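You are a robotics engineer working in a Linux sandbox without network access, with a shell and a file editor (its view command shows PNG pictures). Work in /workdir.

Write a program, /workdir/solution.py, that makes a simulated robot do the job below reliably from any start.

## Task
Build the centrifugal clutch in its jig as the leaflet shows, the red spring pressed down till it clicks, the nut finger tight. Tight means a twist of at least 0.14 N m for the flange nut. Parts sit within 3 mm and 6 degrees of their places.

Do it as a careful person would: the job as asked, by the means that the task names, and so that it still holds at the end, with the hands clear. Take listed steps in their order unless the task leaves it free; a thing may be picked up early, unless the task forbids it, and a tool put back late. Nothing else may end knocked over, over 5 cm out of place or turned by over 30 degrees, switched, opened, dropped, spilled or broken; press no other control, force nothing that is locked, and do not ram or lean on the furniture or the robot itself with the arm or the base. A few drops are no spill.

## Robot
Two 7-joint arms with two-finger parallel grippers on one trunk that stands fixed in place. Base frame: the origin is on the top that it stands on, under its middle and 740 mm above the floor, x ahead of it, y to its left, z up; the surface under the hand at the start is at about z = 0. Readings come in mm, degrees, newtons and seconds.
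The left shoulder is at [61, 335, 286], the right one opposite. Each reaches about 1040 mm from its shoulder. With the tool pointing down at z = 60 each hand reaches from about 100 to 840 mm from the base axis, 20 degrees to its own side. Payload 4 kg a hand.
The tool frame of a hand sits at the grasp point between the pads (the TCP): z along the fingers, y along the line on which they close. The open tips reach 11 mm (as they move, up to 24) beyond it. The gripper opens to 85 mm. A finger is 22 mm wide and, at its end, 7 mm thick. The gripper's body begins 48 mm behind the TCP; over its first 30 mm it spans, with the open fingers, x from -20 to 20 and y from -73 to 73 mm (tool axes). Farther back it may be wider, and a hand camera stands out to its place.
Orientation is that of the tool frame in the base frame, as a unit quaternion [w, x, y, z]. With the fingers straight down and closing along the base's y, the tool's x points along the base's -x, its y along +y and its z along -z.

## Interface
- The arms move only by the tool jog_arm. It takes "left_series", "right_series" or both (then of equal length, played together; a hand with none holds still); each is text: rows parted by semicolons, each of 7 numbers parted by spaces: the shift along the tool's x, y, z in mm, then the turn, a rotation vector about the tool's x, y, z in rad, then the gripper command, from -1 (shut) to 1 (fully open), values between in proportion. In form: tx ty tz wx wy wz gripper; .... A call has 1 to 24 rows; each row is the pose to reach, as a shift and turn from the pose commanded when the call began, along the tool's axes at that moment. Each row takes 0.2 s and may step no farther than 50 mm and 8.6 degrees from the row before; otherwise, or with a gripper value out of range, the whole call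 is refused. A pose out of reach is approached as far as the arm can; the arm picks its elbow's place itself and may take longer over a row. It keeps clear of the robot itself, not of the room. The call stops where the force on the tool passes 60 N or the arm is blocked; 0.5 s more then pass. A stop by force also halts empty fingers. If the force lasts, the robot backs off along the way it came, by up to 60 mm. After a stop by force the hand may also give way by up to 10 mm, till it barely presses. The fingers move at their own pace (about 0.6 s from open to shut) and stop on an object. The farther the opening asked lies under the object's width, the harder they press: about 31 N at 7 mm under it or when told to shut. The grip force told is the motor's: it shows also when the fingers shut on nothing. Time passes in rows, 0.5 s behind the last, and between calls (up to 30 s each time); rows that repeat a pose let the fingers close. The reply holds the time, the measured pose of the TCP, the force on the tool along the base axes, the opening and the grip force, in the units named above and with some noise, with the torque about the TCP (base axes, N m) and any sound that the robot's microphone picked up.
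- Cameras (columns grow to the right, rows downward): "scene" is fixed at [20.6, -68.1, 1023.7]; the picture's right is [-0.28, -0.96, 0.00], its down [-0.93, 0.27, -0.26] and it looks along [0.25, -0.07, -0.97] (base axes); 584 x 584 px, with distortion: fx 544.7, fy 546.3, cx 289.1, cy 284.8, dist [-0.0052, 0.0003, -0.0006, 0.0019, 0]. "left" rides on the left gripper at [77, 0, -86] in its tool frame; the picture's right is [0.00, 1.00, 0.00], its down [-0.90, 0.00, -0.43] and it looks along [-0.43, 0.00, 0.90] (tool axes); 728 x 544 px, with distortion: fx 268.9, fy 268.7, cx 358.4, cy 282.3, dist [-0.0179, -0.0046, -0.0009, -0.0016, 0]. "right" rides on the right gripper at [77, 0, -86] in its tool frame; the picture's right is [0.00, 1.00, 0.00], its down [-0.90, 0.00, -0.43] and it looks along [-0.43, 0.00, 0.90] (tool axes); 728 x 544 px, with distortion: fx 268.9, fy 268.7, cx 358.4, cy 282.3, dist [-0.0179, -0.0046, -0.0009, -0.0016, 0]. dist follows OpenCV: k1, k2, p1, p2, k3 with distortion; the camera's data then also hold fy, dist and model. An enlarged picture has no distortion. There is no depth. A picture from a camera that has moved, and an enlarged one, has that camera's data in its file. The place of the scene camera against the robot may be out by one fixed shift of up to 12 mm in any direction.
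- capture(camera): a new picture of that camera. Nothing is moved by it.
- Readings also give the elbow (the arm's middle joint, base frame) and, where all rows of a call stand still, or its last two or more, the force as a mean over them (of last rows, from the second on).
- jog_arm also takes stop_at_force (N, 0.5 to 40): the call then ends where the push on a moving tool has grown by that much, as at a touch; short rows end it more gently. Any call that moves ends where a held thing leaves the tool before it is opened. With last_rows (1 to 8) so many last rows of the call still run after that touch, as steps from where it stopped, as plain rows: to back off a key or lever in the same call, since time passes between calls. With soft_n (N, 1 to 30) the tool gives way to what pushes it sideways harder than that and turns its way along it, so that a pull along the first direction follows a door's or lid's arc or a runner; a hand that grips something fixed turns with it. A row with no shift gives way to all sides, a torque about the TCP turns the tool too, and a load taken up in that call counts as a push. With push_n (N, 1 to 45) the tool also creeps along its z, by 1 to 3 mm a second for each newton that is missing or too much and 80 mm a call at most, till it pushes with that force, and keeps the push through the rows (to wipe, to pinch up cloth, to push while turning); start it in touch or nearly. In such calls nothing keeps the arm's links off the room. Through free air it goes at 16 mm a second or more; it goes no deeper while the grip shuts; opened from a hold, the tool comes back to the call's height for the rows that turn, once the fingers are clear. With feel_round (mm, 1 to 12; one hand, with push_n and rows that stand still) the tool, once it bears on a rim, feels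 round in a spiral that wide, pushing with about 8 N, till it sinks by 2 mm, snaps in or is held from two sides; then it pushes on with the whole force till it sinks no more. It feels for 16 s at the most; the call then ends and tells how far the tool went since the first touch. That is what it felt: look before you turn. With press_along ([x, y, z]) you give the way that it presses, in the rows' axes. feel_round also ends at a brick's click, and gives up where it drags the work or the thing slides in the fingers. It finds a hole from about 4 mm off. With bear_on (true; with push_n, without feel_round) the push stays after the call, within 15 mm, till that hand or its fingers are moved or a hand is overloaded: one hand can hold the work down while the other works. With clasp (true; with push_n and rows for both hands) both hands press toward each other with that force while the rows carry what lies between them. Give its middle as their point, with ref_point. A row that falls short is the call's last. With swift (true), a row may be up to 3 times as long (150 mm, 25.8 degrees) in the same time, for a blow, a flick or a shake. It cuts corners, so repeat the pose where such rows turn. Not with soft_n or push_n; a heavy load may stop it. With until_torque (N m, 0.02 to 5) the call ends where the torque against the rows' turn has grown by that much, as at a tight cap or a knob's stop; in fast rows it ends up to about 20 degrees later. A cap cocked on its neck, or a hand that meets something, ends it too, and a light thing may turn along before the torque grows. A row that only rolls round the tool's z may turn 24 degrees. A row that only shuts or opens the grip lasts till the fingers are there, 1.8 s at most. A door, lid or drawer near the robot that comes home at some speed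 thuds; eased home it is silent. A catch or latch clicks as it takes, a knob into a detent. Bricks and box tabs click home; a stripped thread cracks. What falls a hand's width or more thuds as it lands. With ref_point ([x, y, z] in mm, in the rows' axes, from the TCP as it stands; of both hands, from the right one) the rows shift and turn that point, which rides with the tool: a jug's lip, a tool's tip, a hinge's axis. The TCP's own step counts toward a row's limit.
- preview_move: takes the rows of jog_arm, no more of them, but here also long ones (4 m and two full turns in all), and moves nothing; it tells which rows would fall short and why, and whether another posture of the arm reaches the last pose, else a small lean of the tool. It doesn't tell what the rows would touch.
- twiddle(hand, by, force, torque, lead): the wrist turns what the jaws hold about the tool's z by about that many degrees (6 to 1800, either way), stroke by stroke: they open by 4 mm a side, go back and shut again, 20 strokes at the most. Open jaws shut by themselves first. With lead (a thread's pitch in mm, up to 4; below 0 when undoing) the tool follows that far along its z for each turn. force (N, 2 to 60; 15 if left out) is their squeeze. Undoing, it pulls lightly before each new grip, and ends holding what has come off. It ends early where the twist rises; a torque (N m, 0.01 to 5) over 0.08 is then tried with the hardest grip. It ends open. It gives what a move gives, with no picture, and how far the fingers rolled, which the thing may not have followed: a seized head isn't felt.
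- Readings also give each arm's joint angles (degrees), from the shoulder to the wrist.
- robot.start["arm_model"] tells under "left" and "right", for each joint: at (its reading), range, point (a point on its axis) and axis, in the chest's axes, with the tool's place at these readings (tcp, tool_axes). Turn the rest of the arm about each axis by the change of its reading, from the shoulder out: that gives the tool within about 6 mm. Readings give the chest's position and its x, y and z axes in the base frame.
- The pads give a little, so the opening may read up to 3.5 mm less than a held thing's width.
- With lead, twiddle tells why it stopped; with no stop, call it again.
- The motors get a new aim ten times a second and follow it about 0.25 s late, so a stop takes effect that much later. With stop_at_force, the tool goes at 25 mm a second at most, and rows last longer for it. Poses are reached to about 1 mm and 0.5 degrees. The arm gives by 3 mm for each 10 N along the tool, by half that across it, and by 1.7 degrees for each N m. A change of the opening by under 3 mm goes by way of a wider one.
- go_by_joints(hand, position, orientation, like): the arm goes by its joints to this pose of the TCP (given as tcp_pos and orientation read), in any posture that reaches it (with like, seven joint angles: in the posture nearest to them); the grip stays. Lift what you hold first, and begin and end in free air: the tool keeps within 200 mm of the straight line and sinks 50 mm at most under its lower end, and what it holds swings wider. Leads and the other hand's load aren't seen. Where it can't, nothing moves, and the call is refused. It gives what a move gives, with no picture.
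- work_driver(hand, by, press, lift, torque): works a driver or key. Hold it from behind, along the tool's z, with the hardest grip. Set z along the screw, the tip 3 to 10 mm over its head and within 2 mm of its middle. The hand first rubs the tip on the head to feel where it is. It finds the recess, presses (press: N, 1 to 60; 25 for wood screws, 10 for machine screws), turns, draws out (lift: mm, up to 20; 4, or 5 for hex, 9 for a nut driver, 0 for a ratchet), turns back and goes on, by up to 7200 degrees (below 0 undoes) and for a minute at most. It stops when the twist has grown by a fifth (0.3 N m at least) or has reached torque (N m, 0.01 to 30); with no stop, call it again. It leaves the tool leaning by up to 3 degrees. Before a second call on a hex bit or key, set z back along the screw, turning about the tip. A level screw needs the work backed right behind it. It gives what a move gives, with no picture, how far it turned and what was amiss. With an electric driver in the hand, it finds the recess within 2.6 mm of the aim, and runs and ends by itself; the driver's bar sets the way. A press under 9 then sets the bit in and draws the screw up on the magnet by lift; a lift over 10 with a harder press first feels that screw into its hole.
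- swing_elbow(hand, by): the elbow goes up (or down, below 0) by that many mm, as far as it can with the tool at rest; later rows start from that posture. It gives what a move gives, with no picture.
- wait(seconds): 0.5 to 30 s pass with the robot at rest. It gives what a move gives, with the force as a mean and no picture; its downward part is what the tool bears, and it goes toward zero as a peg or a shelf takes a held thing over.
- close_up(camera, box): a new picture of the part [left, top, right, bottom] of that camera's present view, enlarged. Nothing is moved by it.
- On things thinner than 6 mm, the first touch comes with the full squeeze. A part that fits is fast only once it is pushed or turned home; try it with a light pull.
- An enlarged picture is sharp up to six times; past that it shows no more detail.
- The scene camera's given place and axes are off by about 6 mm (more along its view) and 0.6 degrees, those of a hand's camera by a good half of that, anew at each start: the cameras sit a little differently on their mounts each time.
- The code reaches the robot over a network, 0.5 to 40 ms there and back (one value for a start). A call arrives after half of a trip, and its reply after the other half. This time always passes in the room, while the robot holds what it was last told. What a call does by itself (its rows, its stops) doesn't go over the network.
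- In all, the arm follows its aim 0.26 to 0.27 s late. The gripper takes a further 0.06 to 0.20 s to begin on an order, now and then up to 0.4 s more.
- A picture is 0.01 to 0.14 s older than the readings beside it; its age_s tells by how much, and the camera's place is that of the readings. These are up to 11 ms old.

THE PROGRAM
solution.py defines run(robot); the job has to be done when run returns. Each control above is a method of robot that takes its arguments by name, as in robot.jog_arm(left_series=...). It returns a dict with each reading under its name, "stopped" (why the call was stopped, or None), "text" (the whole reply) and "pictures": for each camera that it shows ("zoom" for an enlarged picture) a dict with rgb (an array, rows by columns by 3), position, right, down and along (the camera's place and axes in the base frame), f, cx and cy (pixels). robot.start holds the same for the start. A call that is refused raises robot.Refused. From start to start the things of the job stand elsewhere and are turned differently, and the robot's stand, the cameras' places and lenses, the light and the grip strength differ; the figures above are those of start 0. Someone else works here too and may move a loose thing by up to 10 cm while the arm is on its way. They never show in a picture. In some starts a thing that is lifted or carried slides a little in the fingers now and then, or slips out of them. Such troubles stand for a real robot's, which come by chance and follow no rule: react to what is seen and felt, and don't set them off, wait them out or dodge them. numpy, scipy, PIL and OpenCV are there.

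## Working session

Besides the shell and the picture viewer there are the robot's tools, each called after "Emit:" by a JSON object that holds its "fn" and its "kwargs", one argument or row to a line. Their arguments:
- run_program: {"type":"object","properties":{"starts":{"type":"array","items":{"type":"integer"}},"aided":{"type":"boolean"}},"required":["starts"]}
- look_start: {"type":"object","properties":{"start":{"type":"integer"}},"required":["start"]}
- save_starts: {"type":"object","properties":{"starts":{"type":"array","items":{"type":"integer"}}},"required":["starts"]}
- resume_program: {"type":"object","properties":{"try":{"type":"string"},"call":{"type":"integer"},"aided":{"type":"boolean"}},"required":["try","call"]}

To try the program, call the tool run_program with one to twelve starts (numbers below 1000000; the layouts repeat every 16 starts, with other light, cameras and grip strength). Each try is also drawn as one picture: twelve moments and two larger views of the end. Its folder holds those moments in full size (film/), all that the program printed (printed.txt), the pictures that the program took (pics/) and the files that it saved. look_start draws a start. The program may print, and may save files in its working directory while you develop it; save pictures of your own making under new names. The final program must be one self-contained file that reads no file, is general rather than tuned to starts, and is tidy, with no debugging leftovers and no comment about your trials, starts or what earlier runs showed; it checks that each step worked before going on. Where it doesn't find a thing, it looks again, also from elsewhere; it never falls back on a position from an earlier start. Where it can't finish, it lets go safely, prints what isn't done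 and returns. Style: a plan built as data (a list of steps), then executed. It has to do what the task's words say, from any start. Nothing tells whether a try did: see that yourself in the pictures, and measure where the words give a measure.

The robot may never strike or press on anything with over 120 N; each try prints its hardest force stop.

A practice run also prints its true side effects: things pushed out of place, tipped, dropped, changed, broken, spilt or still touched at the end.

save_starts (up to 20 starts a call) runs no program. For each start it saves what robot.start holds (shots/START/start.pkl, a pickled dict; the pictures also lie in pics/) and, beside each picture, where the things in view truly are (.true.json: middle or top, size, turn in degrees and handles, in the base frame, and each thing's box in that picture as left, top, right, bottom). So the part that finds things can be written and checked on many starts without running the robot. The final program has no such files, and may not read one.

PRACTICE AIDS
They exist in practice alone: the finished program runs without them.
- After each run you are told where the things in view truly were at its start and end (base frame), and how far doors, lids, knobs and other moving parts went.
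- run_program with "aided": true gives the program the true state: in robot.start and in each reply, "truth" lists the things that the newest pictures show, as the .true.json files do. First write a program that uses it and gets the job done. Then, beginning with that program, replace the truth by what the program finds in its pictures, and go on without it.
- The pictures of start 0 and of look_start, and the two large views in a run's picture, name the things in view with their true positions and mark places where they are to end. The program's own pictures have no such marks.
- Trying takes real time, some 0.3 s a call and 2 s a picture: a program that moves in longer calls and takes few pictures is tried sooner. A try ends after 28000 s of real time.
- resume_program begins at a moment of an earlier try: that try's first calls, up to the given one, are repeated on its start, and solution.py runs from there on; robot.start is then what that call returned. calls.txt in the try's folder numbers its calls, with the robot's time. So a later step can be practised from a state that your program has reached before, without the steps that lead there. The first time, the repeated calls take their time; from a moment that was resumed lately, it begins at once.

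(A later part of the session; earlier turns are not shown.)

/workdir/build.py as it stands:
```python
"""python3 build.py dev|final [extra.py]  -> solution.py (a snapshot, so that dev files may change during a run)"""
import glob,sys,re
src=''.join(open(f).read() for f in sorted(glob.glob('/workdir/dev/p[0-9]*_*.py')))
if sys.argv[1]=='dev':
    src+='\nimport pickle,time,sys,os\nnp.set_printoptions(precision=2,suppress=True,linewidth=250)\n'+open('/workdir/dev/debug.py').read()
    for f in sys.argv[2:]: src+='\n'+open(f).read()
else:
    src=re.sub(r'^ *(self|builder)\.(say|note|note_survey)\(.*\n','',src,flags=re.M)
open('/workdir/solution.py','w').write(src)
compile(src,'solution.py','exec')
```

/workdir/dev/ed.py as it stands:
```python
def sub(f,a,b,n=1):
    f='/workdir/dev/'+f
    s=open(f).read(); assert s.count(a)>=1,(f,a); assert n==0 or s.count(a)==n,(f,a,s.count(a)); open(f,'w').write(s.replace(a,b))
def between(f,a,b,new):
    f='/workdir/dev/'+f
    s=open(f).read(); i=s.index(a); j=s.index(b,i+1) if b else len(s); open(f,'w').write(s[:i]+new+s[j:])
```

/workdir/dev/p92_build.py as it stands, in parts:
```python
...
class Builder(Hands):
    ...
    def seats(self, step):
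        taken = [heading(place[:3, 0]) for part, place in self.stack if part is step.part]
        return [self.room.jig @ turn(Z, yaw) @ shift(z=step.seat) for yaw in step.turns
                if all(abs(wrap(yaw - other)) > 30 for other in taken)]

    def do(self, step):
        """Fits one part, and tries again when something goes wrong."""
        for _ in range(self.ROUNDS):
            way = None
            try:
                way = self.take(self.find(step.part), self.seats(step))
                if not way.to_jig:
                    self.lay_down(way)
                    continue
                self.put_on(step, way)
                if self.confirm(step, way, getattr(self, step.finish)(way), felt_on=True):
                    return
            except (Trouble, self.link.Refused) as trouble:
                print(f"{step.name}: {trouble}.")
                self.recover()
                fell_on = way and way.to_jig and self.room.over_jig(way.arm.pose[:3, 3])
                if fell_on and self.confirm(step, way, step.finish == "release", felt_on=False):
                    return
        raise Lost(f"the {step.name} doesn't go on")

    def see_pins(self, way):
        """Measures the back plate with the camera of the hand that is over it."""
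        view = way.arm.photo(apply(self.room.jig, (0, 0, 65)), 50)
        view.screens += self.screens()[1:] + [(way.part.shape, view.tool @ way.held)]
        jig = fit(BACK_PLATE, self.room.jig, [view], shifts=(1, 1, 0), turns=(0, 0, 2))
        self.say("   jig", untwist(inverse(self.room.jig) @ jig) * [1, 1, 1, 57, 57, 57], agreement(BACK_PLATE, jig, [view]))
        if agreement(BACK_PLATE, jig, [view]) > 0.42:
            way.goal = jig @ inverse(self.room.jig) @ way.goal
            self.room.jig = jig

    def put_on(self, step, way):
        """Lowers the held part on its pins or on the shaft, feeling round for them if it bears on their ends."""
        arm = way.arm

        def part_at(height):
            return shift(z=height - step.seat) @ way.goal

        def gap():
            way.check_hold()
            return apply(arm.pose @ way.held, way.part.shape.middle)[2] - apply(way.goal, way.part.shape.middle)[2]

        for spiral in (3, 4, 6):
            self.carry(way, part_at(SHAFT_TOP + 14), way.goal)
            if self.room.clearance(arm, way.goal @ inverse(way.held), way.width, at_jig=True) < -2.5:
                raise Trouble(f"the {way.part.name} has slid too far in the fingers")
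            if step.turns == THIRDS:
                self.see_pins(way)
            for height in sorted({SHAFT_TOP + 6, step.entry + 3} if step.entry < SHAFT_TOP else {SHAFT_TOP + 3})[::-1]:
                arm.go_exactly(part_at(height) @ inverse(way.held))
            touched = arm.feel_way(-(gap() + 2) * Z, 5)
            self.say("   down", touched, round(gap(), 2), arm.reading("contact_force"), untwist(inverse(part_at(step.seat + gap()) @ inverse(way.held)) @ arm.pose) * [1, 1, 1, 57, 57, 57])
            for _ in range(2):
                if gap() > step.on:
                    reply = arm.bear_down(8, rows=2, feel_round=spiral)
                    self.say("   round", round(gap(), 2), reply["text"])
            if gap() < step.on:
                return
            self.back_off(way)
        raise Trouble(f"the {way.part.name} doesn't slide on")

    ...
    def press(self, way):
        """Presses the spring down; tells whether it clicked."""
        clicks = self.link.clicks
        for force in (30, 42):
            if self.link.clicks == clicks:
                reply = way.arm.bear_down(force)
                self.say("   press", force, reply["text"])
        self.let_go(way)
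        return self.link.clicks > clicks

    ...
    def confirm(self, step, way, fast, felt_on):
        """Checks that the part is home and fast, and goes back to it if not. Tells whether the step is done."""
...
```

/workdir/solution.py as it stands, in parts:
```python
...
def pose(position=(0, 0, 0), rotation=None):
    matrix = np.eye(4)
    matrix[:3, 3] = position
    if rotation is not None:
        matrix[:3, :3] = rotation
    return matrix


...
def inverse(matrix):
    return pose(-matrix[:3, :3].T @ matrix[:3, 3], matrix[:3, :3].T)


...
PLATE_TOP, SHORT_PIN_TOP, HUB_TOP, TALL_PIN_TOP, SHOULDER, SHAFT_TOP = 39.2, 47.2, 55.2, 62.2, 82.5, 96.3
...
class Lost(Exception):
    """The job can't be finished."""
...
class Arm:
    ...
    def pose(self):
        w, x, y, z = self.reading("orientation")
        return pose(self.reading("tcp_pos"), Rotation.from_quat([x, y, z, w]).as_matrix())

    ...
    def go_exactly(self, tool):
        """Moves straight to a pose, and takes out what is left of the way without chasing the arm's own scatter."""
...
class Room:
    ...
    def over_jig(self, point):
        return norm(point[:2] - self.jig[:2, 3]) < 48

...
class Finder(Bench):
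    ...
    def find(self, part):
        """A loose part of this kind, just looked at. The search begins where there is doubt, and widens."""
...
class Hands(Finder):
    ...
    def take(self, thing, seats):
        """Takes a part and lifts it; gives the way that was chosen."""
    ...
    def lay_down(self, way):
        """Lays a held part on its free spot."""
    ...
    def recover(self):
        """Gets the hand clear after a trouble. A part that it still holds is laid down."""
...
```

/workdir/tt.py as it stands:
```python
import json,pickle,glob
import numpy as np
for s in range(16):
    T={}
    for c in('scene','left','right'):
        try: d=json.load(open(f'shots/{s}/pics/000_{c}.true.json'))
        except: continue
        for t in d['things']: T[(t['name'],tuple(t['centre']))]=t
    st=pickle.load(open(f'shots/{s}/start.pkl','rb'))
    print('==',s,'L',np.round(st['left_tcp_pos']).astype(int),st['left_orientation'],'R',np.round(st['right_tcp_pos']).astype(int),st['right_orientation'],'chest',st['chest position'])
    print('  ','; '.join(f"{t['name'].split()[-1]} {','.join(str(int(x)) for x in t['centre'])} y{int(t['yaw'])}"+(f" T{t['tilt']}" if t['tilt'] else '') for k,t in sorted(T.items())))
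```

```bash
cd /workdir; python3 - <<'EOF'
exec(open('/workdir/dev/ed.py').read())
between('p92_build.py','''        for _ in range(self.ROUNDS):''','''    def see_pins''','''        self.link.clicks, way = 0, None
        for _ in range(self.ROUNDS):
            try:
                upset, way = way, None
                self.recover()
                if upset and upset.to_jig and self.room.over_jig(upset.arm.pose[:3, 3]):
                    if self.confirm(step, upset, step.finish == "release", felt_on=False):
                        return
                way = self.take(self.find(step.part), self.seats(step))
                if way.to_jig:
                    self.put_on(step, way)
                    if self.confirm(step, way, getattr(self, step.finish)(way), felt_on=True):
                        return
                else:
                    self.lay_down(way)
                way = None
            except (Trouble, self.link.Refused) as trouble:
                print(f"{step.name}: {trouble}.")
        raise Lost(f"the {step.name} doesn't go on")

''')
sub('p92_build.py','''        clicks = self.link.clicks
        for force in (30, 42):
            if self.link.clicks == clicks:
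''','''        for force in (30, 42):
            if not self.link.clicks:
''')
sub('p92_build.py','return self.link.clicks > clicks','return self.link.clicks > 0')
sub('p92_build.py','''            for height in sorted({SHAFT_TOP + 6, step.entry + 3} if step.entry < SHAFT_TOP else {SHAFT_TOP + 3})[::-1]:
                arm.go_exactly(part_at(height) @ inverse(way.held))
''','''            if step.entry < SHAFT_TOP:
                arm.go_exactly(part_at(SHAFT_TOP + 6) @ inverse(way.held))
            arm.go_exactly(part_at(step.entry + 3) @ inverse(way.held))
''')
EOF
python3 build.py dev; python3 - <<'EOF'
import ast,builtins
src=open('/workdir/solution.py').read()
t=ast.parse(src)
defined=set(dir(builtins))
for n in ast.walk(t):
    if isinstance(n,(ast.FunctionDef,ast.ClassDef)): defined.add(n.name)
    if isinstance(n,ast.Name) and isinstance(n.ctx,ast.Store): defined.add(n.id)
    if isinstance(n,ast.arg): defined.add(n.arg)
    if isinstance(n,ast.alias): defined.add((n.asname or n.name).split('.')[0])
    if isinstance(n,ast.ExceptHandler) and n.name: defined.add(n.name)
print({n.id for n in ast.walk(t) if isinstance(n,ast.Name) and n.id not in defined})
attrs={n.attr for n in ast.walk(t) if isinstance(n,ast.Attribute) and isinstance(n.ctx,ast.Store)}|defined
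print({n.attr for n in ast.walk(t) if isinstance(n,ast.Attribute) and n.attr not in attrs and not (isinstance(n.value,ast.Name) and n.value.id in('np','cv2'))})
EOF
python3 tt.py | cut -c1-260
```

```text
set()
{'copy', 'prod', 'update', 'islice', 'get', 'argmax', 'tolist', 'from_matrix', 'as_matrix', 'mean', 'repeat', 'stride_tricks', 'reshape', 'reduce', 'from_rotvec', 'lstsq', 'splitlines', 'astype', 'as_rotvec', 'join', 'as_quat', 'append', 'from_quat', '__dict__', 'pop', 'solve', 'remove', 'query', 'sliding_window_view', 'product', 'T', 'lru_cache'}
== 0 L [430 164 306] [0.0, 0.0, 1.0, 0.0] R [ 381 -258  344] [0.0, 0.0, 1.0, 0.0] chest [-0.0, -0.1, 286.1]
   bush 238,-159,23 y-20; plate 270,-50,63 y-90; board 280,-50,14 y-90; leaflet 560,-50,133 y-90; shoe 104,10,8 y152; shoe 136,-154,22 y-45; shoe 332,61,22 y-126; spacer 450,10,4 y-53 T180; washer 210,-280,24 y-90; nut 168,-235,20 y97; spring 325,170,26 y-90; 
== 1 L [417 194 335] [0.0, 0.0, 1.0, 0.0] R [ 440 -134  325] [0.0, 0.0, 1.0, 0.0] chest [-0.1, 0.0, 285.7]
   bush 313,-319,23 y152; plate 270,-50,63 y-90; board 280,-50,14 y-90; leaflet 560,-50,133 y-90; shoe 106,36,8 y-9; shoe 267,-128,22 y-31; shoe 404,-84,22 y135; spacer 159,114,18 y121; washer 210,-280,24 y-90; nut 427,-216,20 y31; spring 325,170,26 y-90; drum
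== 2 L [443 315 339] [0.001, -0.001, 1.0, 0.0] R [451 -88 321] [0.0, 0.0, 1.0, 0.0] chest [-0.0, 0.0, 285.9]
   bush 136,82,23 y139; plate 270,0,63 y-90; board 280,0,14 y-90; leaflet 560,0,133 y-90; shoe 117,136,15 y141 T32; shoe 234,100,22 y126; shoe 241,306,22 y-75; spacer 339,-220,18 y177; washer 210,-230,24 y-90; nut 454,-108,9 y-33 T154; spring 325,220,26 y-90; 
== 3 L [412 205 326] [0.001, 0.0, 1.0, 0.0] R [ 430 -163  304] [0.0, 0.0, 1.0, 0.0] chest [0.1, 0.1, 286.0]
   bush 518,50,23 y-85; plate 450,20,63 y0; board 450,30,14 y0; leaflet 441,308,133 y-1; shoe 207,-91,22 y4; shoe 402,-151,8 y36; shoe 473,141,22 y131; spacer 522,10,18 y-42; washer 680,-40,24 y0; nut 739,-82,20 y40; spring 230,75,26 y0; drum 658,88,36 y36; co
== 4 L [422 183 337] [0.0, 0.0, 1.0, 0.0] R [ 424 -178  352] [0.0, 0.0, 1.0, 0.0] chest [-0.1, -0.1, 285.9]
   bush 545,28,23 y148; plate 450,20,63 y0; board 450,30,14 y0; leaflet 507,296,133 y0; shoe 333,143,22 y-102; shoe 432,-134,16 y-83 T26; shoe 556,-56,22 y28; spacer 330,49,18 y-89; washer 680,-40,24 y0; nut 590,124,20 y34; spring 230,75,26 y0; drum 700,-141,3
== 5 L [422 181 275] [0.0, 0.0, 1.0, 0.0] R [ 466 -279  349] [0.0, 0.0, 1.0, 0.0] chest [-0.1, 0.0, 285.7]
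   bush 333,-307,23 y-74; plate 270,0,63 y-90; board 280,0,14 y-90; leaflet 557,-7,133 y-89; shoe 96,2,8 y38; shoe 263,-141,22 y-78; shoe 306,297,22 y-70; spacer 341,5,18 y-86; washer 210,-230,24 y-90; nut 403,-66,20 y23; spring 325,220,26 y-90; drum 392,-181,
== 6 L [433 154 316] [0.0, 0.0, 1.0, 0.0] R [ 424 -177  330] [0.001, 0.0, 1.0, 0.001] chest [0.1, -0.1, 285.7]
   bush 407,-3,23 y176; plate 320,-50,63 y-90; board 330,-50,14 y-90; leaflet 609,-64,133 y-88; shoe 273,-169,22 y24; shoe 447,202,22 y135; shoe 453,-95,22 y-32; spacer 474,89,18 y106; washer 260,-280,24 y-90; nut 228,-114,20 y-87; spring 375,170,26 y-90; drum
== 7 L [434 151 275] [0.0, 0.0, 1.0, 0.0] R [ 425 -175  304] [0.0, 0.0, 1.0, 0.0] chest [-0.0, 0.0, 285.9]
   bush 216,-386,23 y-84; plate 320,-100,63 y-90; board 330,-100,14 y-90; leaflet 615,-97,133 y-91; shoe 163,-147,8 y155; shoe 415,-91,22 y-60; shoe 445,181,22 y96; spacer 471,27,18 y-107; washer 260,-330,24 y-90; nut 209,-301,20 y147; spring 375,120,26 y-90; 
== 8 L [437 142 302] [0.0, 0.0, 1.0, 0.0] R [ 427 -172  272] [0.0, 0.0, 1.0, 0.0] chest [0.0, 0.0, 285.8]
   bush 196,-328,23 y-75; plate 270,-50,63 y-90; board 280,-50,14 y-90; leaflet 563,-73,133 y-91; shoe 102,4,8 y33; shoe 149,-130,22 y-14; shoe 155,139,22 y-10; spacer 110,-218,4 y-105; washer 210,-280,24 y-90; nut 202,-400,6 y-53 T180; spring 325,170,26 y-90;
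== 9 L [426 172 327] [0.0, 0.0, 1.0, 0.0] R [ 483 -249  314] [0.0, 0.0, 1.0, 0.0] chest [0.0, -0.0, 285.7]
   bush 288,-313,23 y93; plate 270,-100,63 y-90; board 280,-100,14 y-90; leaflet 565,-125,133 y-90; shoe 107,-161,16 y57 T16; shoe 113,-19,14 y129 T25; shoe 347,-95,22 y-55; spacer 417,-52,18 y14; washer 210,-330,24 y-90; nut 245,-391,20 y-135; spring 325,120,
== 10 L [418 192 336] [0.0, 0.0, 1.0, 0.0] R [ 439 -136  325] [0.0, 0.0, 1.0, 0.0] chest [0.1, -0.2, 285.8]
   bush 748,-82,23 y-51; plate 450,20,63 y0; board 450,30,14 y0; leaflet 450,310,133 y0; shoe 354,153,22 y58; shoe 490,129,22 y115; shoe 582,175,22 y-93; spacer 427,-152,4 y79; washer 680,-40,24 y0; nut 767,64,20 y-45; spring 230,75,26 y0; drum 593,52,36 y-128
== 11 L [448 102 320] [0.0, -0.001, 1.0, 0.0] R [ 468 -276  340] [0.0, 0.0, 1.0, 0.0] chest [-0.0, -0.1, 285.8]
   bush 436,51,23 y101; plate 320,-50,63 y-90; board 330,-50,14 y-90; leaflet 610,-50,133 y-90; shoe 190,-144,22 y-36; shoe 318,-165,22 y-61; shoe 460,-18,22 y81; spacer 406,-74,18 y-133; washer 260,-280,24 y-90; nut 471,-107,20 y15; spring 375,170,26 y-90; dr
== 12 L [459 -25 378] [0.0, 0.0, 1.0, 0.0] R [ 400 -511  373] [0.0, 0.0, 1.0, 0.0] chest [-0.0, 0.0, 285.9]
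   bush 170,-216,9 y-178; plate 320,-150,63 y-90; board 330,-150,14 y-90; leaflet 609,-175,133 y-88; shoe 163,-130,15 y83 T90; shoe 404,-183,22 y54; shoe 460,27,22 y-78; spacer 152,-316,4 y8; washer 260,-380,24 y-90; nut 371,-424,20 y125; spring 375,70,26 y-90
== 13 L [479 257 271] [0.0, 0.0, 1.0, 0.0] R [ 500 -215  286] [0.001, 0.0, 1.0, 0.0] chest [0.2, 0.0, 285.8]
   bush 438,-162,23 y65; plate 320,50,63 y-90; board 330,50,14 y-90; leaflet 606,94,133 y-89; shoe 167,12,17 y-167 T26; shoe 243,163,22 y23; shoe 452,12,22 y-78; spacer 407,106,18 y-10; washer 260,-180,24 y-90; nut 152,-62,6 y175; spring 375,270,26 y-90; drum 
== 14 L [458 -39 378] [0.0, 0.0, 1.0, 0.0] R [ 403 -431  365] [0.001, -0.001, 1.0, -0.001] chest [-0.0, 0.2, 285.9]
   bush 389,-307,23 y-85; plate 270,-100,63 y-90; board 280,-100,14 y-90; leaflet 564,-13,133 y-90; shoe 116,20,15 y-8 T30; shoe 197,-124,22 y-176; shoe 421,103,22 y-71; spacer 375,-375,18 y180; washer 210,-330,24 y-90; nut 411,-212,20 y177; spring 325,120,26 
== 15 L [430 163 332] [0.0, 0.0, 1.0, 0.0] R [ 472 -270  290] [0.0, 0.0, 1.0, 0.0] chest [0.0, 0.1, 285.8]
   bush 281,-255,23 y-147; plate 320,-150,63 y-90; board 330,-150,14 y-90; leaflet 610,-150,133 y-90; shoe 241,-139,22 y127; shoe 357,151,22 y104; shoe 449,126,22 y76; spacer 198,42,18 y-157; washer 260,-380,24 y-90; nut 454,-208,20 y-112; spring 375,70,26 y-9
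```

Emit:
{"fn": "run_program", "kwargs": {
  "starts": [11,15,0,8,12,4]
}}

```text
start 11: the program ran to its end; ended at 880 s after 455 calls; force stops 0; side effects: none; picture: runs/012_start11/film.png
truly, at the start (base frame, mm): clutch shoe middle [460.0, -18.0, 22.0], turned 81.0 degrees; clutch shoe middle [318.0, -165.0, 22.0], turned -61.0 degrees; clutch shoe middle [190.0, -144.0, 22.0], turned -36.0 degrees; three-cornered shoe cover middle [277.0, 170.0, 24.0], turned -90.0 degrees; drum spacer middle [406.0, -74.0, 18.0], turned -133.0 degrees; bronze bush middle [436.0, 51.0, 23.0], turned 101.0 degrees; sprocket drum middle [454.0, -180.0, 36.0], turned 82.0 degrees; drum washer middle [260.0, -280.0, 24.0], turned -90.0 degrees; red garter spring middle [375.0, 170.0, 26.0], turned -90.0 degrees; flange nut middle [471.0, -107.0, 20.0], turned 15.0 degrees; clutch leaflet middle [610.0, -50.0, 133.0], turned -90.0 degrees; clutch back plate middle [320.0, -50.0, 63.0], turned -90.0 degrees; clutch board middle [330.0, -50.0, 14.0], turned -90.0 degrees
truly, at the end (base frame, mm): clutch shoe middle [300.0, -43.0, 61.0], turned 120.0 degrees; clutch shoe middle [336.0, -37.0, 61.0], turned 0.0 degrees; clutch shoe middle [324.0, -70.0, 61.0], turned -121.0 degrees; three-cornered shoe cover middle [327.0, -50.0, 70.0], turned -92.0 degrees; drum spacer middle [320.0, -50.0, 76.0], turned -119.0 degrees; bronze bush middle [320.0, -50.0, 89.0], turned 99.0 degrees; sprocket drum middle [320.0, -50.0, 75.0], turned 71.0 degrees; drum washer middle [320.0, -50.0, 99.0], turned -91.0 degrees; red garter spring middle [320.0, -50.0, 66.0], turned -164.0 degrees; flange nut middle [320.0, -50.0, 106.0], turned 38.0 degrees
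4.5 c416
   seen 4 0.5 [-0.24  0.64  0.49] 0.2 -4.8 c416
   seen 8 0.5 [-0.21  0.63  0.77] 0.6 -5.0 c416
   seen 13 0.32 [ 0.61 -0.53 10.64] 8.8 -0.8 c416
 41 c416 t1829 seated nut 0.5015524665294409 at [319.9 -49.5 106. ] tilt 0.1
flange nut: it isn't home yet.
   !! twiddle the twist at the wrist rose to the torque asked for c422
   twiddle left_mean force: [-0.17, 0.06, 0.0] | left_wrist_torque: [0.02, -0.04, 0.0] | left_grip_width: 85.2 | right_mean force: [-0.14, 0.35, 0.0] | right_wrist_torque: [-0.03, -0.01, -0.01] | right_grip_width: 30.2 | fingers rolled: 31.0 | strokes: 2 | stopped: the twist at the wrist rose to the torque asked for c422
   twist 0.14 left_wrist_torque: [-0.02, -0.03, 0.01] | left_grip_width: 85.2 | right_wrist_torque: [-0.01, 0.02, 0.14] | right_grip_width: 18.6 | right joints allow a turn about the tool's z of: [280.0, -200.0] c424
   twist 0.11 left_wrist_torque: [0.01, 0.01, 0.01] | left_grip_width: 85.2 | right_wrist_torque: [0.06, -0.08, 0.11] | right_grip_width: 19.8 | right joints allow a turn about the tool's z of: [270.0, -220.0] c426
   twist 0.0 left_wrist_torque: [-0.01, 0.01, -0.01] | left_grip_width: 85.2 | right_wrist_torque: [0.01, 0.0, 0.0] | right_grip_width: 19.3 | right joints allow a turn about the tool's z of: [250.0, -230.0] c428
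   seen 0 0.54 [-0.43  0.51  0.55] 0.6 7.4 c437
   seen 4 0.55 [-0.43  0.53  0.64] 0.4 7.6 c437
   seen 8 0.54 [-0.43  0.55  0.74] 0.3 6.5 c437
   seen 13 0.34 [ 0.55  0.71 10.93] 1.3 -3.3 c437
 42 c437 t1940 seated nut 0.543545047865097 at [319.7 -49.6 106.1] tilt 0.6
flange nut: it isn't home yet.
   !! twiddle the twist at the wrist rose to the torque asked for c442
   twiddle left_mean force: [-0.16, -0.15, 0.12] | left_wrist_torque: [-0.03, 0.01, 0.01] | left_grip_width: 85.2 | right_mean force: [0.06, 0.25, 0.31] | right_wrist_torque: [0.0, 0.0, 0.0] | right_grip_width: 30.3 | fingers rolled: 31.0 | strokes: 2 | stopped: the twist at the wrist rose to the torque asked for c442
   twist 0.21 left_wrist_torque: [0.01, 0.01, 0.02] | left_grip_width: 85.2 | right_wrist_torque: [0.0, -0.04, 0.21] | right_grip_width: 18.9 | right joints allow a turn about the tool's z of: [280.0, -210.0] c444
   seen 0 0.74 [-0.33  0.54  0.74] 0.4 22.1 c453
   seen 4 0.74 [-0.33  0.54  0.76] 0.4 22.1 c453
   seen 8 0.74 [-0.33  0.54  0.78] 0.4 22.1 c453
   seen 13 0.39 [-0.71  1.24 10.01] 3.8 11.4 c453
 43 c453 t2007 seated nut 0.7399666416321422 at [319.8 -49.6 106.3] tilt 0.4
Done: flange nut.

start 15: the program ran to its end; ended at 1387 s after 825 calls; force stops 0; side effects: none; picture: runs/012_start15/film.png
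truly, at the start (base frame, mm): clutch shoe middle [449.0, 126.0, 22.0], turned 76.0 degrees; clutch shoe middle [241.0, -139.0, 22.0], turned 127.0 degrees; clutch shoe middle [357.0, 151.0, 22.0], turned 104.0 degrees; three-cornered shoe cover middle [277.0, 70.0, 24.0], turned -90.0 degrees; drum spacer middle [198.0, 42.0, 18.0], turned -157.0 degrees; bronze bush middle [281.0, -255.0, 23.0], turned -147.0 degrees; sprocket drum middle [443.0, -327.0, 36.0], turned 28.0 degrees; drum washer middle [260.0, -380.0, 24.0], turned -90.0 degrees; red garter spring middle [375.0, 70.0, 26.0], turned -90.0 degrees; flange nut middle [454.0, -208.0, 20.0], turned -112.0 degrees; clutch leaflet middle [610.0, -150.0, 133.0], turned -90.0 degrees; clutch back plate middle [320.0, -150.0, 63.0], turned -90.0 degrees; clutch board middle [330.0, -150.0, 14.0], turned -90.0 degrees
truly, at the end (base frame, mm): clutch shoe middle [301.0, -144.0, 61.0], turned 120.0 degrees; clutch shoe middle [336.0, -136.0, 61.0], turned 0.0 degrees; clutch shoe middle [324.0, -171.0, 61.0], turned -119.0 degrees; three-cornered shoe cover middle [327.0, -150.0, 70.0], turned -90.0 degrees; drum spacer middle [320.0, -150.0, 75.0], turned -133.0 degrees; bronze bush middle [320.0, -150.0, 88.0], turned -152.0 degrees; sprocket drum middle [320.0, -150.0, 75.0], turned 30.0 degrees; drum washer middle [503.0, 9.0, 12.0], turned 47.0 degrees; red garter spring middle [320.0, -150.0, 66.0], turned -37.0 degrees; flange nut middle [454.0, -208.0, 20.0], turned -112.0 degrees; clutch back plate middle [320.0, -150.0, 63.0], turned -90.0 degrees
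 0.47 [0.48 0.56 9.89] 1.3 -0.4 c472
   seen 8 0.48 [ 0.49  0.49 12.37] 3.5 0.1 c472
   seen 13 0.48 [ 0.5   0.5  12.45] 3.4 0.2 c472
 46 c472 t1531 seated washer 0.4350071941245852 at [ 320.9 -149.    98.9] tilt 8.9
 47 c478 t1540 inspect washer {'washer': 0.37} at [ 317.3 -150.8   90.8] tilt 30.1
 48 c481 t1545 survey 1: nut 0.70 [ 454 -207   20]
 49 c502 t1584 survey 6: nut 0.77 [ 454 -208   20]
 50 c522 t1689 inspect spacer {'washer': 0.05, 'spacer': 0.32} at [ -88.4 -411.5   23.7] tilt 78.7
 51 c531 t1710 inspect washer {'washer': 0.21} at [ 192.7 -116.7   12.3] tilt 30.1
 52 c537 t1720 onjig washer 0.3943264593366943 at [ 317.  -149.3   99.5] tilt 38.3
 53 c571 t1780 survey 9: nut 0.77 [ 454 -208   20]; washer 0.22 [ 195 -176   15]
 54 c577 t1801 inspect washer {'washer': 0.2} at [ 192.4 -170.4    9.8] tilt 26.9
 55 c583 t1823 inspect washer {'washer': 0.06} at [ 12.6 -71.   29.7] tilt 30.6
 56 c592 t1847 inspect washer {'washer': 0.07} at [-105.5 -459.9    1.9] tilt 8.2
 57 c598 t1859 inspect washer {'washer': 0.1} at [-101.9 -526.1   10.8] tilt 38.1
washer: the right arm can't get out of the way.
 58 c629 t1932 survey 6: nut 0.77 [ 455 -208   20]
 59 c635 t1948 inspect washer {'washer': 0.17} at [ 193.1 -114.1   14.1] tilt 28.3
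 60 c643 t1984 onjig washer 0.3901441103707114 at [ 318.1 -147.5   97.3] tilt 38.9
 61 c675 t2055 survey 9: nut 0.77 [ 455 -208   20]
 62 c682 t2098 inspect washer {'washer': 0.06} at [ 13.2 -70.9  30.8] tilt 31.2
 63 c711 t2165 survey 6: nut 0.78 [ 454 -208   20]
 64 c738 t2302 inspect washer {'washer': 0.06} at [ -99.3 -396.9   12. ] tilt 37.7
 65 c747 t2324 inspect washer {'washer': 0.19} at [ 196.3 -112.8    5. ] tilt 8.2
 66 c790 t2510 inspect washer {'washer': 0.21} at [ 192.1 -171.3   23.6] tilt 33.1
 67 c803 t2557 inspect washer {'washer': 0.17} at [516.   47.4   5.6] tilt 33.8
 68 c819 t2596 inspect washer {'washer': 0.11} at [ 78.4 499.3 -38.3] tilt 27.4
 69 c825 t2615 inspect washer {'washer': 0.05} at [-23.3 282.4  32.3] tilt 32.1
washer: the left arm can't get out of the way.
washer: the left arm can't get out of the way.
washer: the left arm can't get out of the way.
washer: the left arm can't get out of the way.
washer: the left arm can't get out of the way.
washer: the left arm can't get out of the way.
washer: the left arm can't get out of the way.
washer: the left arm can't get out of the way.
washer: the left arm can't get out of the way.
Stopped, as the washer doesn't go on. Not done: washer, flange nut.

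start 0: the program ran to its end; ended at 1977 s after 1055 calls; force stops 2, the hardest at 74 N; side effects: clu stub was pushed out of place; picture: runs/012_start0/film.png
truly, at the start (base frame, mm): clutch shoe middle [104.0, 10.0, 8.0], turned 152.0 degrees; clutch shoe middle [136.0, -154.0, 22.0], turned -45.0 degrees; clutch shoe middle [332.0, 61.0, 22.0], turned -126.0 degrees; three-cornered shoe cover middle [227.0, 170.0, 24.0], turned -90.0 degrees; drum spacer middle [450.0, 10.0, 4.0], turned -53.0 degrees; bronze bush middle [238.0, -159.0, 23.0], turned -20.0 degrees; sprocket drum middle [190.0, -385.0, 32.0], turned -136.0 degrees; drum washer middle [210.0, -280.0, 24.0], turned -90.0 degrees; red garter spring middle [325.0, 170.0, 26.0], turned -90.0 degrees; flange nut middle [168.0, -235.0, 20.0], turned 97.0 degrees; clutch leaflet middle [560.0, -50.0, 133.0], turned -90.0 degrees; clutch back plate middle [270.0, -50.0, 63.0], turned -90.0 degrees; clutch board middle [280.0, -50.0, 14.0], turned -90.0 degrees
truly, at the end (base frame, mm): clutch shoe middle [360.0, -235.0, 61.0], turned 135.0 degrees; clutch shoe middle [392.0, -220.0, 61.0], turned 15.0 degrees; clutch shoe middle [390.0, -255.0, 61.0], turned -105.0 degrees; three-cornered shoe cover middle [378.0, -244.0, 70.0], turned 164.0 degrees; drum spacer middle [381.0, -237.0, 76.0], turned -153.0 degrees; bronze bush middle [381.0, -237.0, 88.0], turned -142.0 degrees; sprocket drum middle [381.0, -237.0, 75.0], turned 158.0 degrees; drum washer middle [381.0, -237.0, 99.0], turned 168.0 degrees; red garter spring middle [380.0, -237.0, 66.0], turned 117.0 degrees; flange nut middle [380.0, -237.0, 106.0], turned 69.0 degrees; clutch back plate middle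 [380.0, -237.0, 63.0], turned 165.0 degrees
truly, parts that move: service kit box left lid wing turns from 90 (shut) to 0 (open) degrees: 0 at the start, 0 to 0 on the way, 0 at the end
 stopped in row 14 (left hand): the force on the tool passed its limit at 74 N (the readings are from after the stop); the commanded pose is now the measured one.
   !! jog_arm stopped in row 5 (left hand): the force on the tool passed its limit at 74 N (the readings are from after the stop); the commanded pose is now the measured one c768
Laying the nut down: the left arm was stopped on its way: stopped in row 5 (left hand): the force on the tool passed its limit at 74 N (the readings are from after the stop); the commanded pose is now the measured one.
 76 c777 t3164 survey 1: 
 77 c797 t3203 survey 6: nut 0.22 [ 372 -190   20]; nut 0.21 [ 309 -190   20]
 78 c805 t3227 inspect nut {'nut': 0.12} at [ 357.6 -194.2   25. ] tilt 94.5
 79 c811 t3242 inspect nut {'nut': 0.2} at [ 318.3 -184.2   44.4] tilt 91.5
 80 c817 t3260 inspect nut {'nut': 0.21} at [ 126.1 -160.     5.1] tilt 91.0
 81 c823 t3277 inspect nut {'nut': 0.27} at [ 126.  -259.5    4.8] tilt 91.6
 82 c829 t3296 onjig nut 0.6661646459109449 at [240.9 -26.4  29.6] tilt 84.8
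flange nut: neither hand can get at the nut.
 83 c832 t3319 survey 1: nut 1.00 [241 -26  30]
 84 c838 t3330 inspect nut {'nut': 0.43} at [240.8 -27.4  20.6] tilt 97.0
 85 c841 t3337 survey 1: 
 86 c847 t3351 onjig nut 0.4047287449184239 at [301.3 -72.9  21.2] tilt 101.6
 87 c868 t3389 survey 6: nut 0.21 [ 382 -193   20]; nut 0.20 [ 317 -270   20]
 88 c876 t3410 inspect nut {'nut': 0.21} at [ 380.7 -210.3   21.7] tilt 90.4
 89 c882 t3428 inspect nut {'nut': 0.26} at [ 329.8 -272.4   48.5] tilt 93.9
 90 c888 t3450 onjig nut 0.6768486069464361 at [240.9 -26.4  30.1] tilt 84.9
flange nut: neither hand can get at the nut.
 91 c891 t3483 survey 1: nut 1.00 [241 -26  30]
 92 c897 t3496 inspect nut {'nut': 0.42} at [240.8 -27.4  20.4] tilt 96.3
 93 c900 t3503 survey 1: 
 94 c906 t3519 onjig nut 0.44154670349783787 at [301.3 -75.1  16.5] tilt 81.4
 95 c927 t3558 survey 6: 
 96 c935 t3578 inspect nut {'nut': 0.28} at [ 352.4 -222.1   42. ] tilt 106.7
 97 c941 t3601 inspect nut {'nut': 0.47} at [ 426.8 -208.4    3.1] tilt 96.2
 98 c947 t3621 onjig nut 0.5200020314663436 at [302.1 -72.8  21.4] tilt 93.5
 99 c1008 t3758 survey 9: 
100 c1032 t3802 survey 6: 
101 c1038 t3815 inspect nut {'nut': 0.33} at [ 389.9 -232.1  -36.5] tilt 113.0
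102 c1047 t3831 inspect nut {'nut': 0.34} at [460.5 596.7  42.7] tilt 91.6
103 c1053 t3851 onjig nut 0.4558979167428688 at [302.2 -25.5  18.3] tilt 94.5
Stopped, as no nut is to be seen. Not done: flange nut.

start 8: the program ran to its end; ended at 1176 s after 685 calls; force stops 0; side effects: none; picture: runs/012_start8/film.png
truly, at the start (base frame, mm): clutch shoe middle [102.0, 4.0, 8.0], turned 33.0 degrees; clutch shoe middle [149.0, -130.0, 22.0], turned -14.0 degrees; clutch shoe middle [155.0, 139.0, 22.0], turned -10.0 degrees; three-cornered shoe cover middle [227.0, 170.0, 24.0], turned -90.0 degrees; drum spacer middle [110.0, -218.0, 4.0], turned -105.0 degrees; bronze bush middle [196.0, -328.0, 23.0], turned -75.0 degrees; sprocket drum middle [394.0, -148.0, 36.0], turned 76.0 degrees; drum washer middle [210.0, -280.0, 24.0], turned -90.0 degrees; red garter spring middle [325.0, 170.0, 26.0], turned -90.0 degrees; flange nut middle [202.0, -400.0, 6.0], turned -53.0 degrees; clutch leaflet middle [563.0, -73.0, 133.0], turned -91.0 degrees; clutch back plate middle [270.0, -50.0, 63.0], turned -90.0 degrees; clutch board middle [280.0, -50.0, 14.0], turned -90.0 degrees
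truly, at the end (base frame, mm): clutch shoe middle [274.0, -70.0, 61.0], turned -119.0 degrees; clutch shoe middle [286.0, -36.0, 61.0], turned 0.0 degrees; three-cornered shoe cover middle [278.0, -50.0, 70.0], turned -90.0 degrees; bronze bush middle [270.0, -50.0, 88.0], turned 23.0 degrees; sprocket drum middle [270.0, -51.0, 75.0], turned 75.0 degrees; drum washer middle [270.0, -50.0, 99.0], turned -80.0 degrees; red garter spring middle [270.0, -50.0, 66.0], turned -136.0 degrees; flange nut middle [321.0, 71.0, 24.0], turned 80.0 degrees
96 t1962 inspect nut {'nut': 0.68} at [321.2  70.7  23.3] tilt 102.4
flange nut: neither hand can get at the nut.
 64 c599 t1982 survey 1: nut 0.66 [321  71  24]; spacer 0.61 [-143 -607   12]; spacer 0.36 [  42 -382   12]; spacer 0.29 [-143 -280   12]
 65 c606 t1994 inspect nut {'nut': 0.68} at [321.1  70.6  23.5] tilt 102.4
flange nut: neither hand can get at the nut.
 66 c609 t2010 survey 1: nut 0.67 [321  71  24]; spacer 0.61 [-143 -607   12]; spacer 0.36 [  42 -382   12]; spacer 0.29 [-143 -280   12]
 67 c615 t2019 inspect nut {'nut': 0.67} at [321.3  70.7  23.4] tilt 102.5
flange nut: neither hand can get at the nut.
 68 c618 t2035 survey 1: nut 0.65 [321  71  24]; spacer 0.61 [-143 -607   12]; spacer 0.36 [  42 -382   12]; spacer 0.29 [-143 -280   12]
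 69 c625 t2047 inspect nut {'nut': 0.69} at [321.2  70.7  23.2] tilt 102.4
flange nut: neither hand can get at the nut.
 70 c628 t2076 survey 1: nut 0.65 [321  71  24]; spacer 0.61 [-143 -607   12]; spacer 0.36 [  42 -382   12]; spacer 0.29 [-143 -280   12]
 71 c635 t2090 inspect nut {'nut': 0.69} at [321.2  70.6  23.2] tilt 102.3
flange nut: neither hand can get at the nut.
 72 c638 t2110 survey 1: nut 0.65 [321  71  24]; spacer 0.61 [-143 -607   12]; spacer 0.36 [  42 -382   12]; spacer 0.29 [-143 -280   12]
 73 c644 t2120 inspect nut {'nut': 0.68} at [321.   70.7  23.2] tilt 102.4
flange nut: neither hand can get at the nut.
 74 c647 t2138 survey 1: nut 0.65 [321  71  24]; spacer 0.61 [-143 -607   12]; spacer 0.36 [  42 -382   12]; spacer 0.29 [-143 -280   12]
 75 c654 t2149 inspect nut {'nut': 0.69} at [321.2  70.8  23. ] tilt 102.4
flange nut: neither hand can get at the nut.
 76 c657 t2164 survey 1: nut 0.67 [321  71  24]; spacer 0.61 [-143 -607   12]; spacer 0.36 [  42 -382   12]; spacer 0.29 [-143 -280   12]
 77 c664 t2175 inspect nut {'nut': 0.68} at [321.2  70.5  23.7] tilt 102.3
flange nut: neither hand can get at the nut.
 78 c667 t2198 survey 1: nut 0.65 [321  71  24]; spacer 0.61 [-143 -607   12]; spacer 0.36 [  42 -382   12]; spacer 0.29 [-143 -280   12]
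 79 c673 t2207 inspect nut {'nut': 0.69} at [321.   70.6  23.5] tilt 102.3
flange nut: neither hand can get at the nut.
 80 c676 t2227 survey 1: nut 0.66 [321  71  24]; spacer 0.61 [-143 -607   12]; spacer 0.36 [  42 -382   12]; spacer 0.29 [-143 -280   12]
 81 c683 t2240 inspect nut {'nut': 0.65} at [321.2  70.7  23. ] tilt 102.6
flange nut: neither hand can get at the nut.
Stopped, as the flange nut doesn't go on. Not done: flange nut.

start 12: the program ran to its end; ended at 1360 s after 383 calls; force stops 0; side effects: none; picture: runs/012_start12/film.png
truly, at the start (base frame, mm): clutch shoe middle [163.0, -130.0, 15.0], turned 83.0 degrees; clutch shoe middle [404.0, -183.0, 22.0], turned 54.0 degrees; clutch shoe middle [460.0, 27.0, 22.0], turned -78.0 degrees; three-cornered shoe cover middle [277.0, 70.0, 24.0], turned -90.0 degrees; drum spacer middle [152.0, -316.0, 4.0], turned 8.0 degrees; bronze bush middle [170.0, -216.0, 9.0], turned -178.0 degrees; sprocket drum middle [445.0, -375.0, 36.0], turned 95.0 degrees; drum washer middle [260.0, -380.0, 24.0], turned -90.0 degrees; red garter spring middle [375.0, 70.0, 26.0], turned -90.0 degrees; flange nut middle [371.0, -424.0, 20.0], turned 125.0 degrees; clutch leaflet middle [609.0, -175.0, 133.0], turned -88.0 degrees; clutch back plate middle [320.0, -150.0, 63.0], turned -90.0 degrees; clutch board middle [330.0, -150.0, 14.0], turned -90.0 degrees
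truly, at the end (base frame, mm): clutch shoe middle [163.0, -130.0, 15.0], turned 83.0 degrees; clutch shoe middle [299.0, -143.0, 61.0], turned 120.0 degrees; clutch shoe middle [324.0, -170.0, 61.0], turned -119.0 degrees; three-cornered shoe cover middle [277.0, 70.0, 24.0], turned -90.0 degrees; drum spacer middle [152.0, -316.0, 4.0], turned 8.0 degrees; bronze bush middle [170.0, -216.0, 9.0], turned -178.0 degrees; sprocket drum middle [445.0, -375.0, 36.0], turned 95.0 degrees; drum washer middle [260.0, -380.0, 24.0], turned -90.0 degrees; red garter spring middle [375.0, 70.0, 26.0], turned -90.0 degrees; flange nut middle [371.0, -424.0, 20.0], turned 125.0 degrees; clutch back plate middle [320.0, -150.0, 63.0], turned -90.0 degrees
4]; drum 0.94 [ 444 -376   36]; spacer 0.94 [   7 -316   12]; washer 0.90 [ 255 -380   15]; bush 0.81 [ 171 -217    9]; cover 0.78 [267  76  17]; nut 0.77 [ 370 -425   20]; shoe 0.69 [ 163 -130   16]; spring 0.60 [379  76  16]; shoe 0.55 [ -88 -166   15]; shoe 0.53 [ -88 -189   15]; nut 0.43 [-178   86   10]; drum 0.39 [-115   36   40]; nut 0.24 [ -79 -389   10]; spacer 0.21 [ -79 -295   12]
 40 c354 t2761 inspect shoe {'shoe': 0.73} at [ 162.9 -130.3   14.5] tilt 90.2
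third shoe: neither hand can get at the shoe.
 41 c357 t2818 survey 1: spacer 0.96 [ 151 -316    4]; drum 0.94 [ 444 -376   36]; spacer 0.94 [   7 -316   12]; washer 0.90 [ 255 -380   15]; bush 0.83 [ 171 -217    9]; cover 0.78 [267  76  17]; nut 0.77 [ 370 -425   20]; shoe 0.71 [ 163 -130   16]; spring 0.56 [378  76  16]; shoe 0.55 [ -88 -168   15]; shoe 0.53 [ -88 -189   15]; nut 0.43 [-178   86   10]; drum 0.39 [-115   36   40]; nut 0.24 [ -79 -389   10]; spacer 0.21 [ -79 -295   12]
 42 c363 t2842 inspect shoe {'shoe': 0.73} at [ 162.9 -130.4   14.7] tilt 90.1
third shoe: neither hand can get at the shoe.
 43 c366 t2902 survey 1: spacer 0.96 [ 151 -316    4]; drum 0.94 [ 444 -376   36]; spacer 0.94 [   7 -315   12]; washer 0.90 [ 255 -380   15]; cover 0.78 [267  76  17]; nut 0.77 [ 370 -425   20]; bush 0.69 [ 171 -217    9]; spring 0.60 [379  76  16]; shoe 0.58 [ 169 -131   14]; shoe 0.57 [ -88 -186   15]; shoe 0.55 [ -88 -168   15]; nut 0.43 [-178   86   10]; drum 0.39 [-115   36   40]; shoe 0.25 [ -88 -151   15]; nut 0.24 [ -79 -389   10]; spacer 0.23 [ 191 -122   26]; spacer 0.21 [ -79 -295   12]
 44 c372 t2941 inspect shoe {'shoe': 0.55} at [ 169.1 -131.5   16.8] tilt 89.5
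third shoe: neither hand can get at the shoe.
 45 c375 t3030 survey 1: spacer 0.96 [ 151 -316    4]; drum 0.94 [ 444 -376   36]; spacer 0.94 [   7 -315   12]; washer 0.90 [ 255 -380   15]; cover 0.78 [267  76  17]; nut 0.77 [ 370 -425   20]; bush 0.75 [ 171 -214    9]; shoe 0.61 [ 169 -131   14]; spring 0.61 [378  76  16]; shoe 0.57 [ -88 -186   15]; shoe 0.56 [ -88 -168   15]; shoe 0.46 [  -1 -328   14]; nut 0.43 [-178   86   10]; drum 0.39 [-115   36   40]; shoe 0.25 [ -88 -151   15]; nut 0.24 [ -79 -389   10]; spacer 0.21 [ 191 -122   26]; spacer 0.21 [ -79 -295   12]
 46 c381 t3058 inspect shoe {'shoe': 0.75} at [ 163.1 -130.5   15.1] tilt 90.6
third shoe: neither hand can get at the shoe.
Stopped, as the third shoe doesn't go on. Not done: third shoe, red spring, cover, spacer, bush, drum, washer, flange nut.

start 4: the program ran to its end; ended at 1812 s after 992 calls; force stops 2, the hardest at 67 N; side effects: clu stub was pushed out of place; picture: runs/012_start4/film.png
truly, at the start (base frame, mm): clutch shoe middle [333.0, 143.0, 22.0], turned -102.0 degrees; clutch shoe middle [432.0, -134.0, 16.0], turned -83.0 degrees; clutch shoe middle [556.0, -56.0, 22.0], turned 28.0 degrees; three-cornered shoe cover middle [230.0, -23.0, 24.0], turned 0.0 degrees; drum spacer middle [330.0, 49.0, 18.0], turned -89.0 degrees; bronze bush middle [545.0, 28.0, 23.0], turned 148.0 degrees; sprocket drum middle [700.0, -141.0, 31.0], turned -34.0 degrees; drum washer middle [680.0, -40.0, 24.0], turned 0.0 degrees; red garter spring middle [230.0, 75.0, 26.0], turned 0.0 degrees; flange nut middle [590.0, 124.0, 20.0], turned 34.0 degrees; clutch leaflet middle [507.0, 296.0, 133.0], turned 0.0 degrees; clutch back plate middle [450.0, 20.0, 63.0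], turned 0.0 degrees; clutch board middle [450.0, 30.0, 14.0], turned 0.0 degrees
truly, at the end (base frame, mm): clutch shoe middle [661.0, 75.0, 61.0], turned 124.0 degrees; clutch shoe middle [687.0, 49.0, 61.0], turned -116.0 degrees; clutch shoe middle [696.0, 84.0, 61.0], turned 3.0 degrees; three-cornered shoe cover middle [689.0, 70.0, 70.0], turned -87.0 degrees; drum spacer middle [682.0, 69.0, 76.0], turned -175.0 degrees; bronze bush middle [682.0, 69.0, 89.0], turned 52.0 degrees; sprocket drum middle [681.0, 69.0, 75.0], turned -112.0 degrees; drum washer middle [681.0, 69.0, 99.0], turned -97.0 degrees; red garter spring middle [682.0, 69.0, 66.0], turned -53.0 degrees; flange nut middle [682.0, 69.0, 106.0], turned 59.0 degrees; clutch leaflet middle [507.0, 296.0, 133.0], turned 0.0 degrees; clutch board middle [450.0, 30.0, 14.0], turned 0.0 degrees
c820 t3321 survey 1: nut 1.00 [436  -9  23]
 84 c826 t3332 inspect nut {'nut': 0.3} at [426.1  -8.1  14.8] tilt 92.5
 85 c829 t3338 survey 1: 
 86 c835 t3352 onjig nut 0.3424584220753011 at [473.1  53.5  14.4] tilt 98.4
 87 c853 t3385 survey 6: 
 88 c859 t3396 inspect nut {'nut': 0.23} at [667.5 110.6  34. ] tilt 94.2
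 89 c865 t3413 onjig nut 0.36046851939173663 at [411.1  40.4  13.3] tilt 78.4
   !! jog_arm stopped in row 17 (left hand): the arm was blocked (upper arm on something outside); the commanded pose is now the measured one c867
flange nut: the left arm was stopped on its way: stopped in row 17 (left hand): the arm was blocked (upper arm on something outside); the commanded pose is now the measured one.
 90 c885 t3455 survey 6: 
 91 c891 t3474 onjig nut 0.5919624587780101 at [436.2   2.5  33.2] tilt 96.4
flange nut: neither hand can get at the nut.
 92 c894 t3500 survey 1: nut 1.00 [436   2  33]
 93 c900 t3511 survey 1: nut 1.00 [436   2  33]
 94 c907 t3527 onjig nut 0.31558660101270264 at [471.3   8.6  65.4] tilt 97.7
 95 c925 t3559 survey 6: nut 1.00 [436   2  33]
 96 c931 t3575 survey 1: nut 1.00 [436   2  33]
 97 c937 t3590 inspect nut {'nut': 0.27} at [687.3 103.   40.2] tilt 88.9
 98 c943 t3607 onjig nut 0.3131624352225417 at [473.   51.8  22.9] tilt 108.7
   !! jog_arm stopped in row 15 (left hand): the arm was blocked (upper arm on something outside); the commanded pose is now the measured one c948
flange nut: the left arm was stopped on its way: stopped in row 15 (left hand): the arm was blocked (upper arm on something outside); the commanded pose is now the measured one.
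 99 c955 t3633 survey 1: nut 1.00 [436   2  33]
100 c973 t3667 survey 6: nut 1.00 [436   2  33]
101 c979 t3684 survey 1: nut 1.00 [436   2  33]
102 c985 t3701 onjig nut 0.32726236289097493 at [473.4  52.6  20.4] tilt 112.8
   !! jog_arm stopped in row 13 (left hand): the arm was blocked (upper arm on something outside); the commanded pose is now the measured one c990
flange nut: the left arm was stopped on its way: stopped in row 13 (left hand): the arm was blocked (upper arm on something outside); the commanded pose is now the measured one.
Stopped, as the flange nut doesn't go on. Not done: flange nut.
   !! jog_arm stopped in row 3 (left hand): the arm was blocked; the commanded pose is now the measured one c992
The hands aren't parked: the left arm was stopped on its way: stopped in row 3 (left hand): the arm was blocked; the commanded pose is now the measured one.
```

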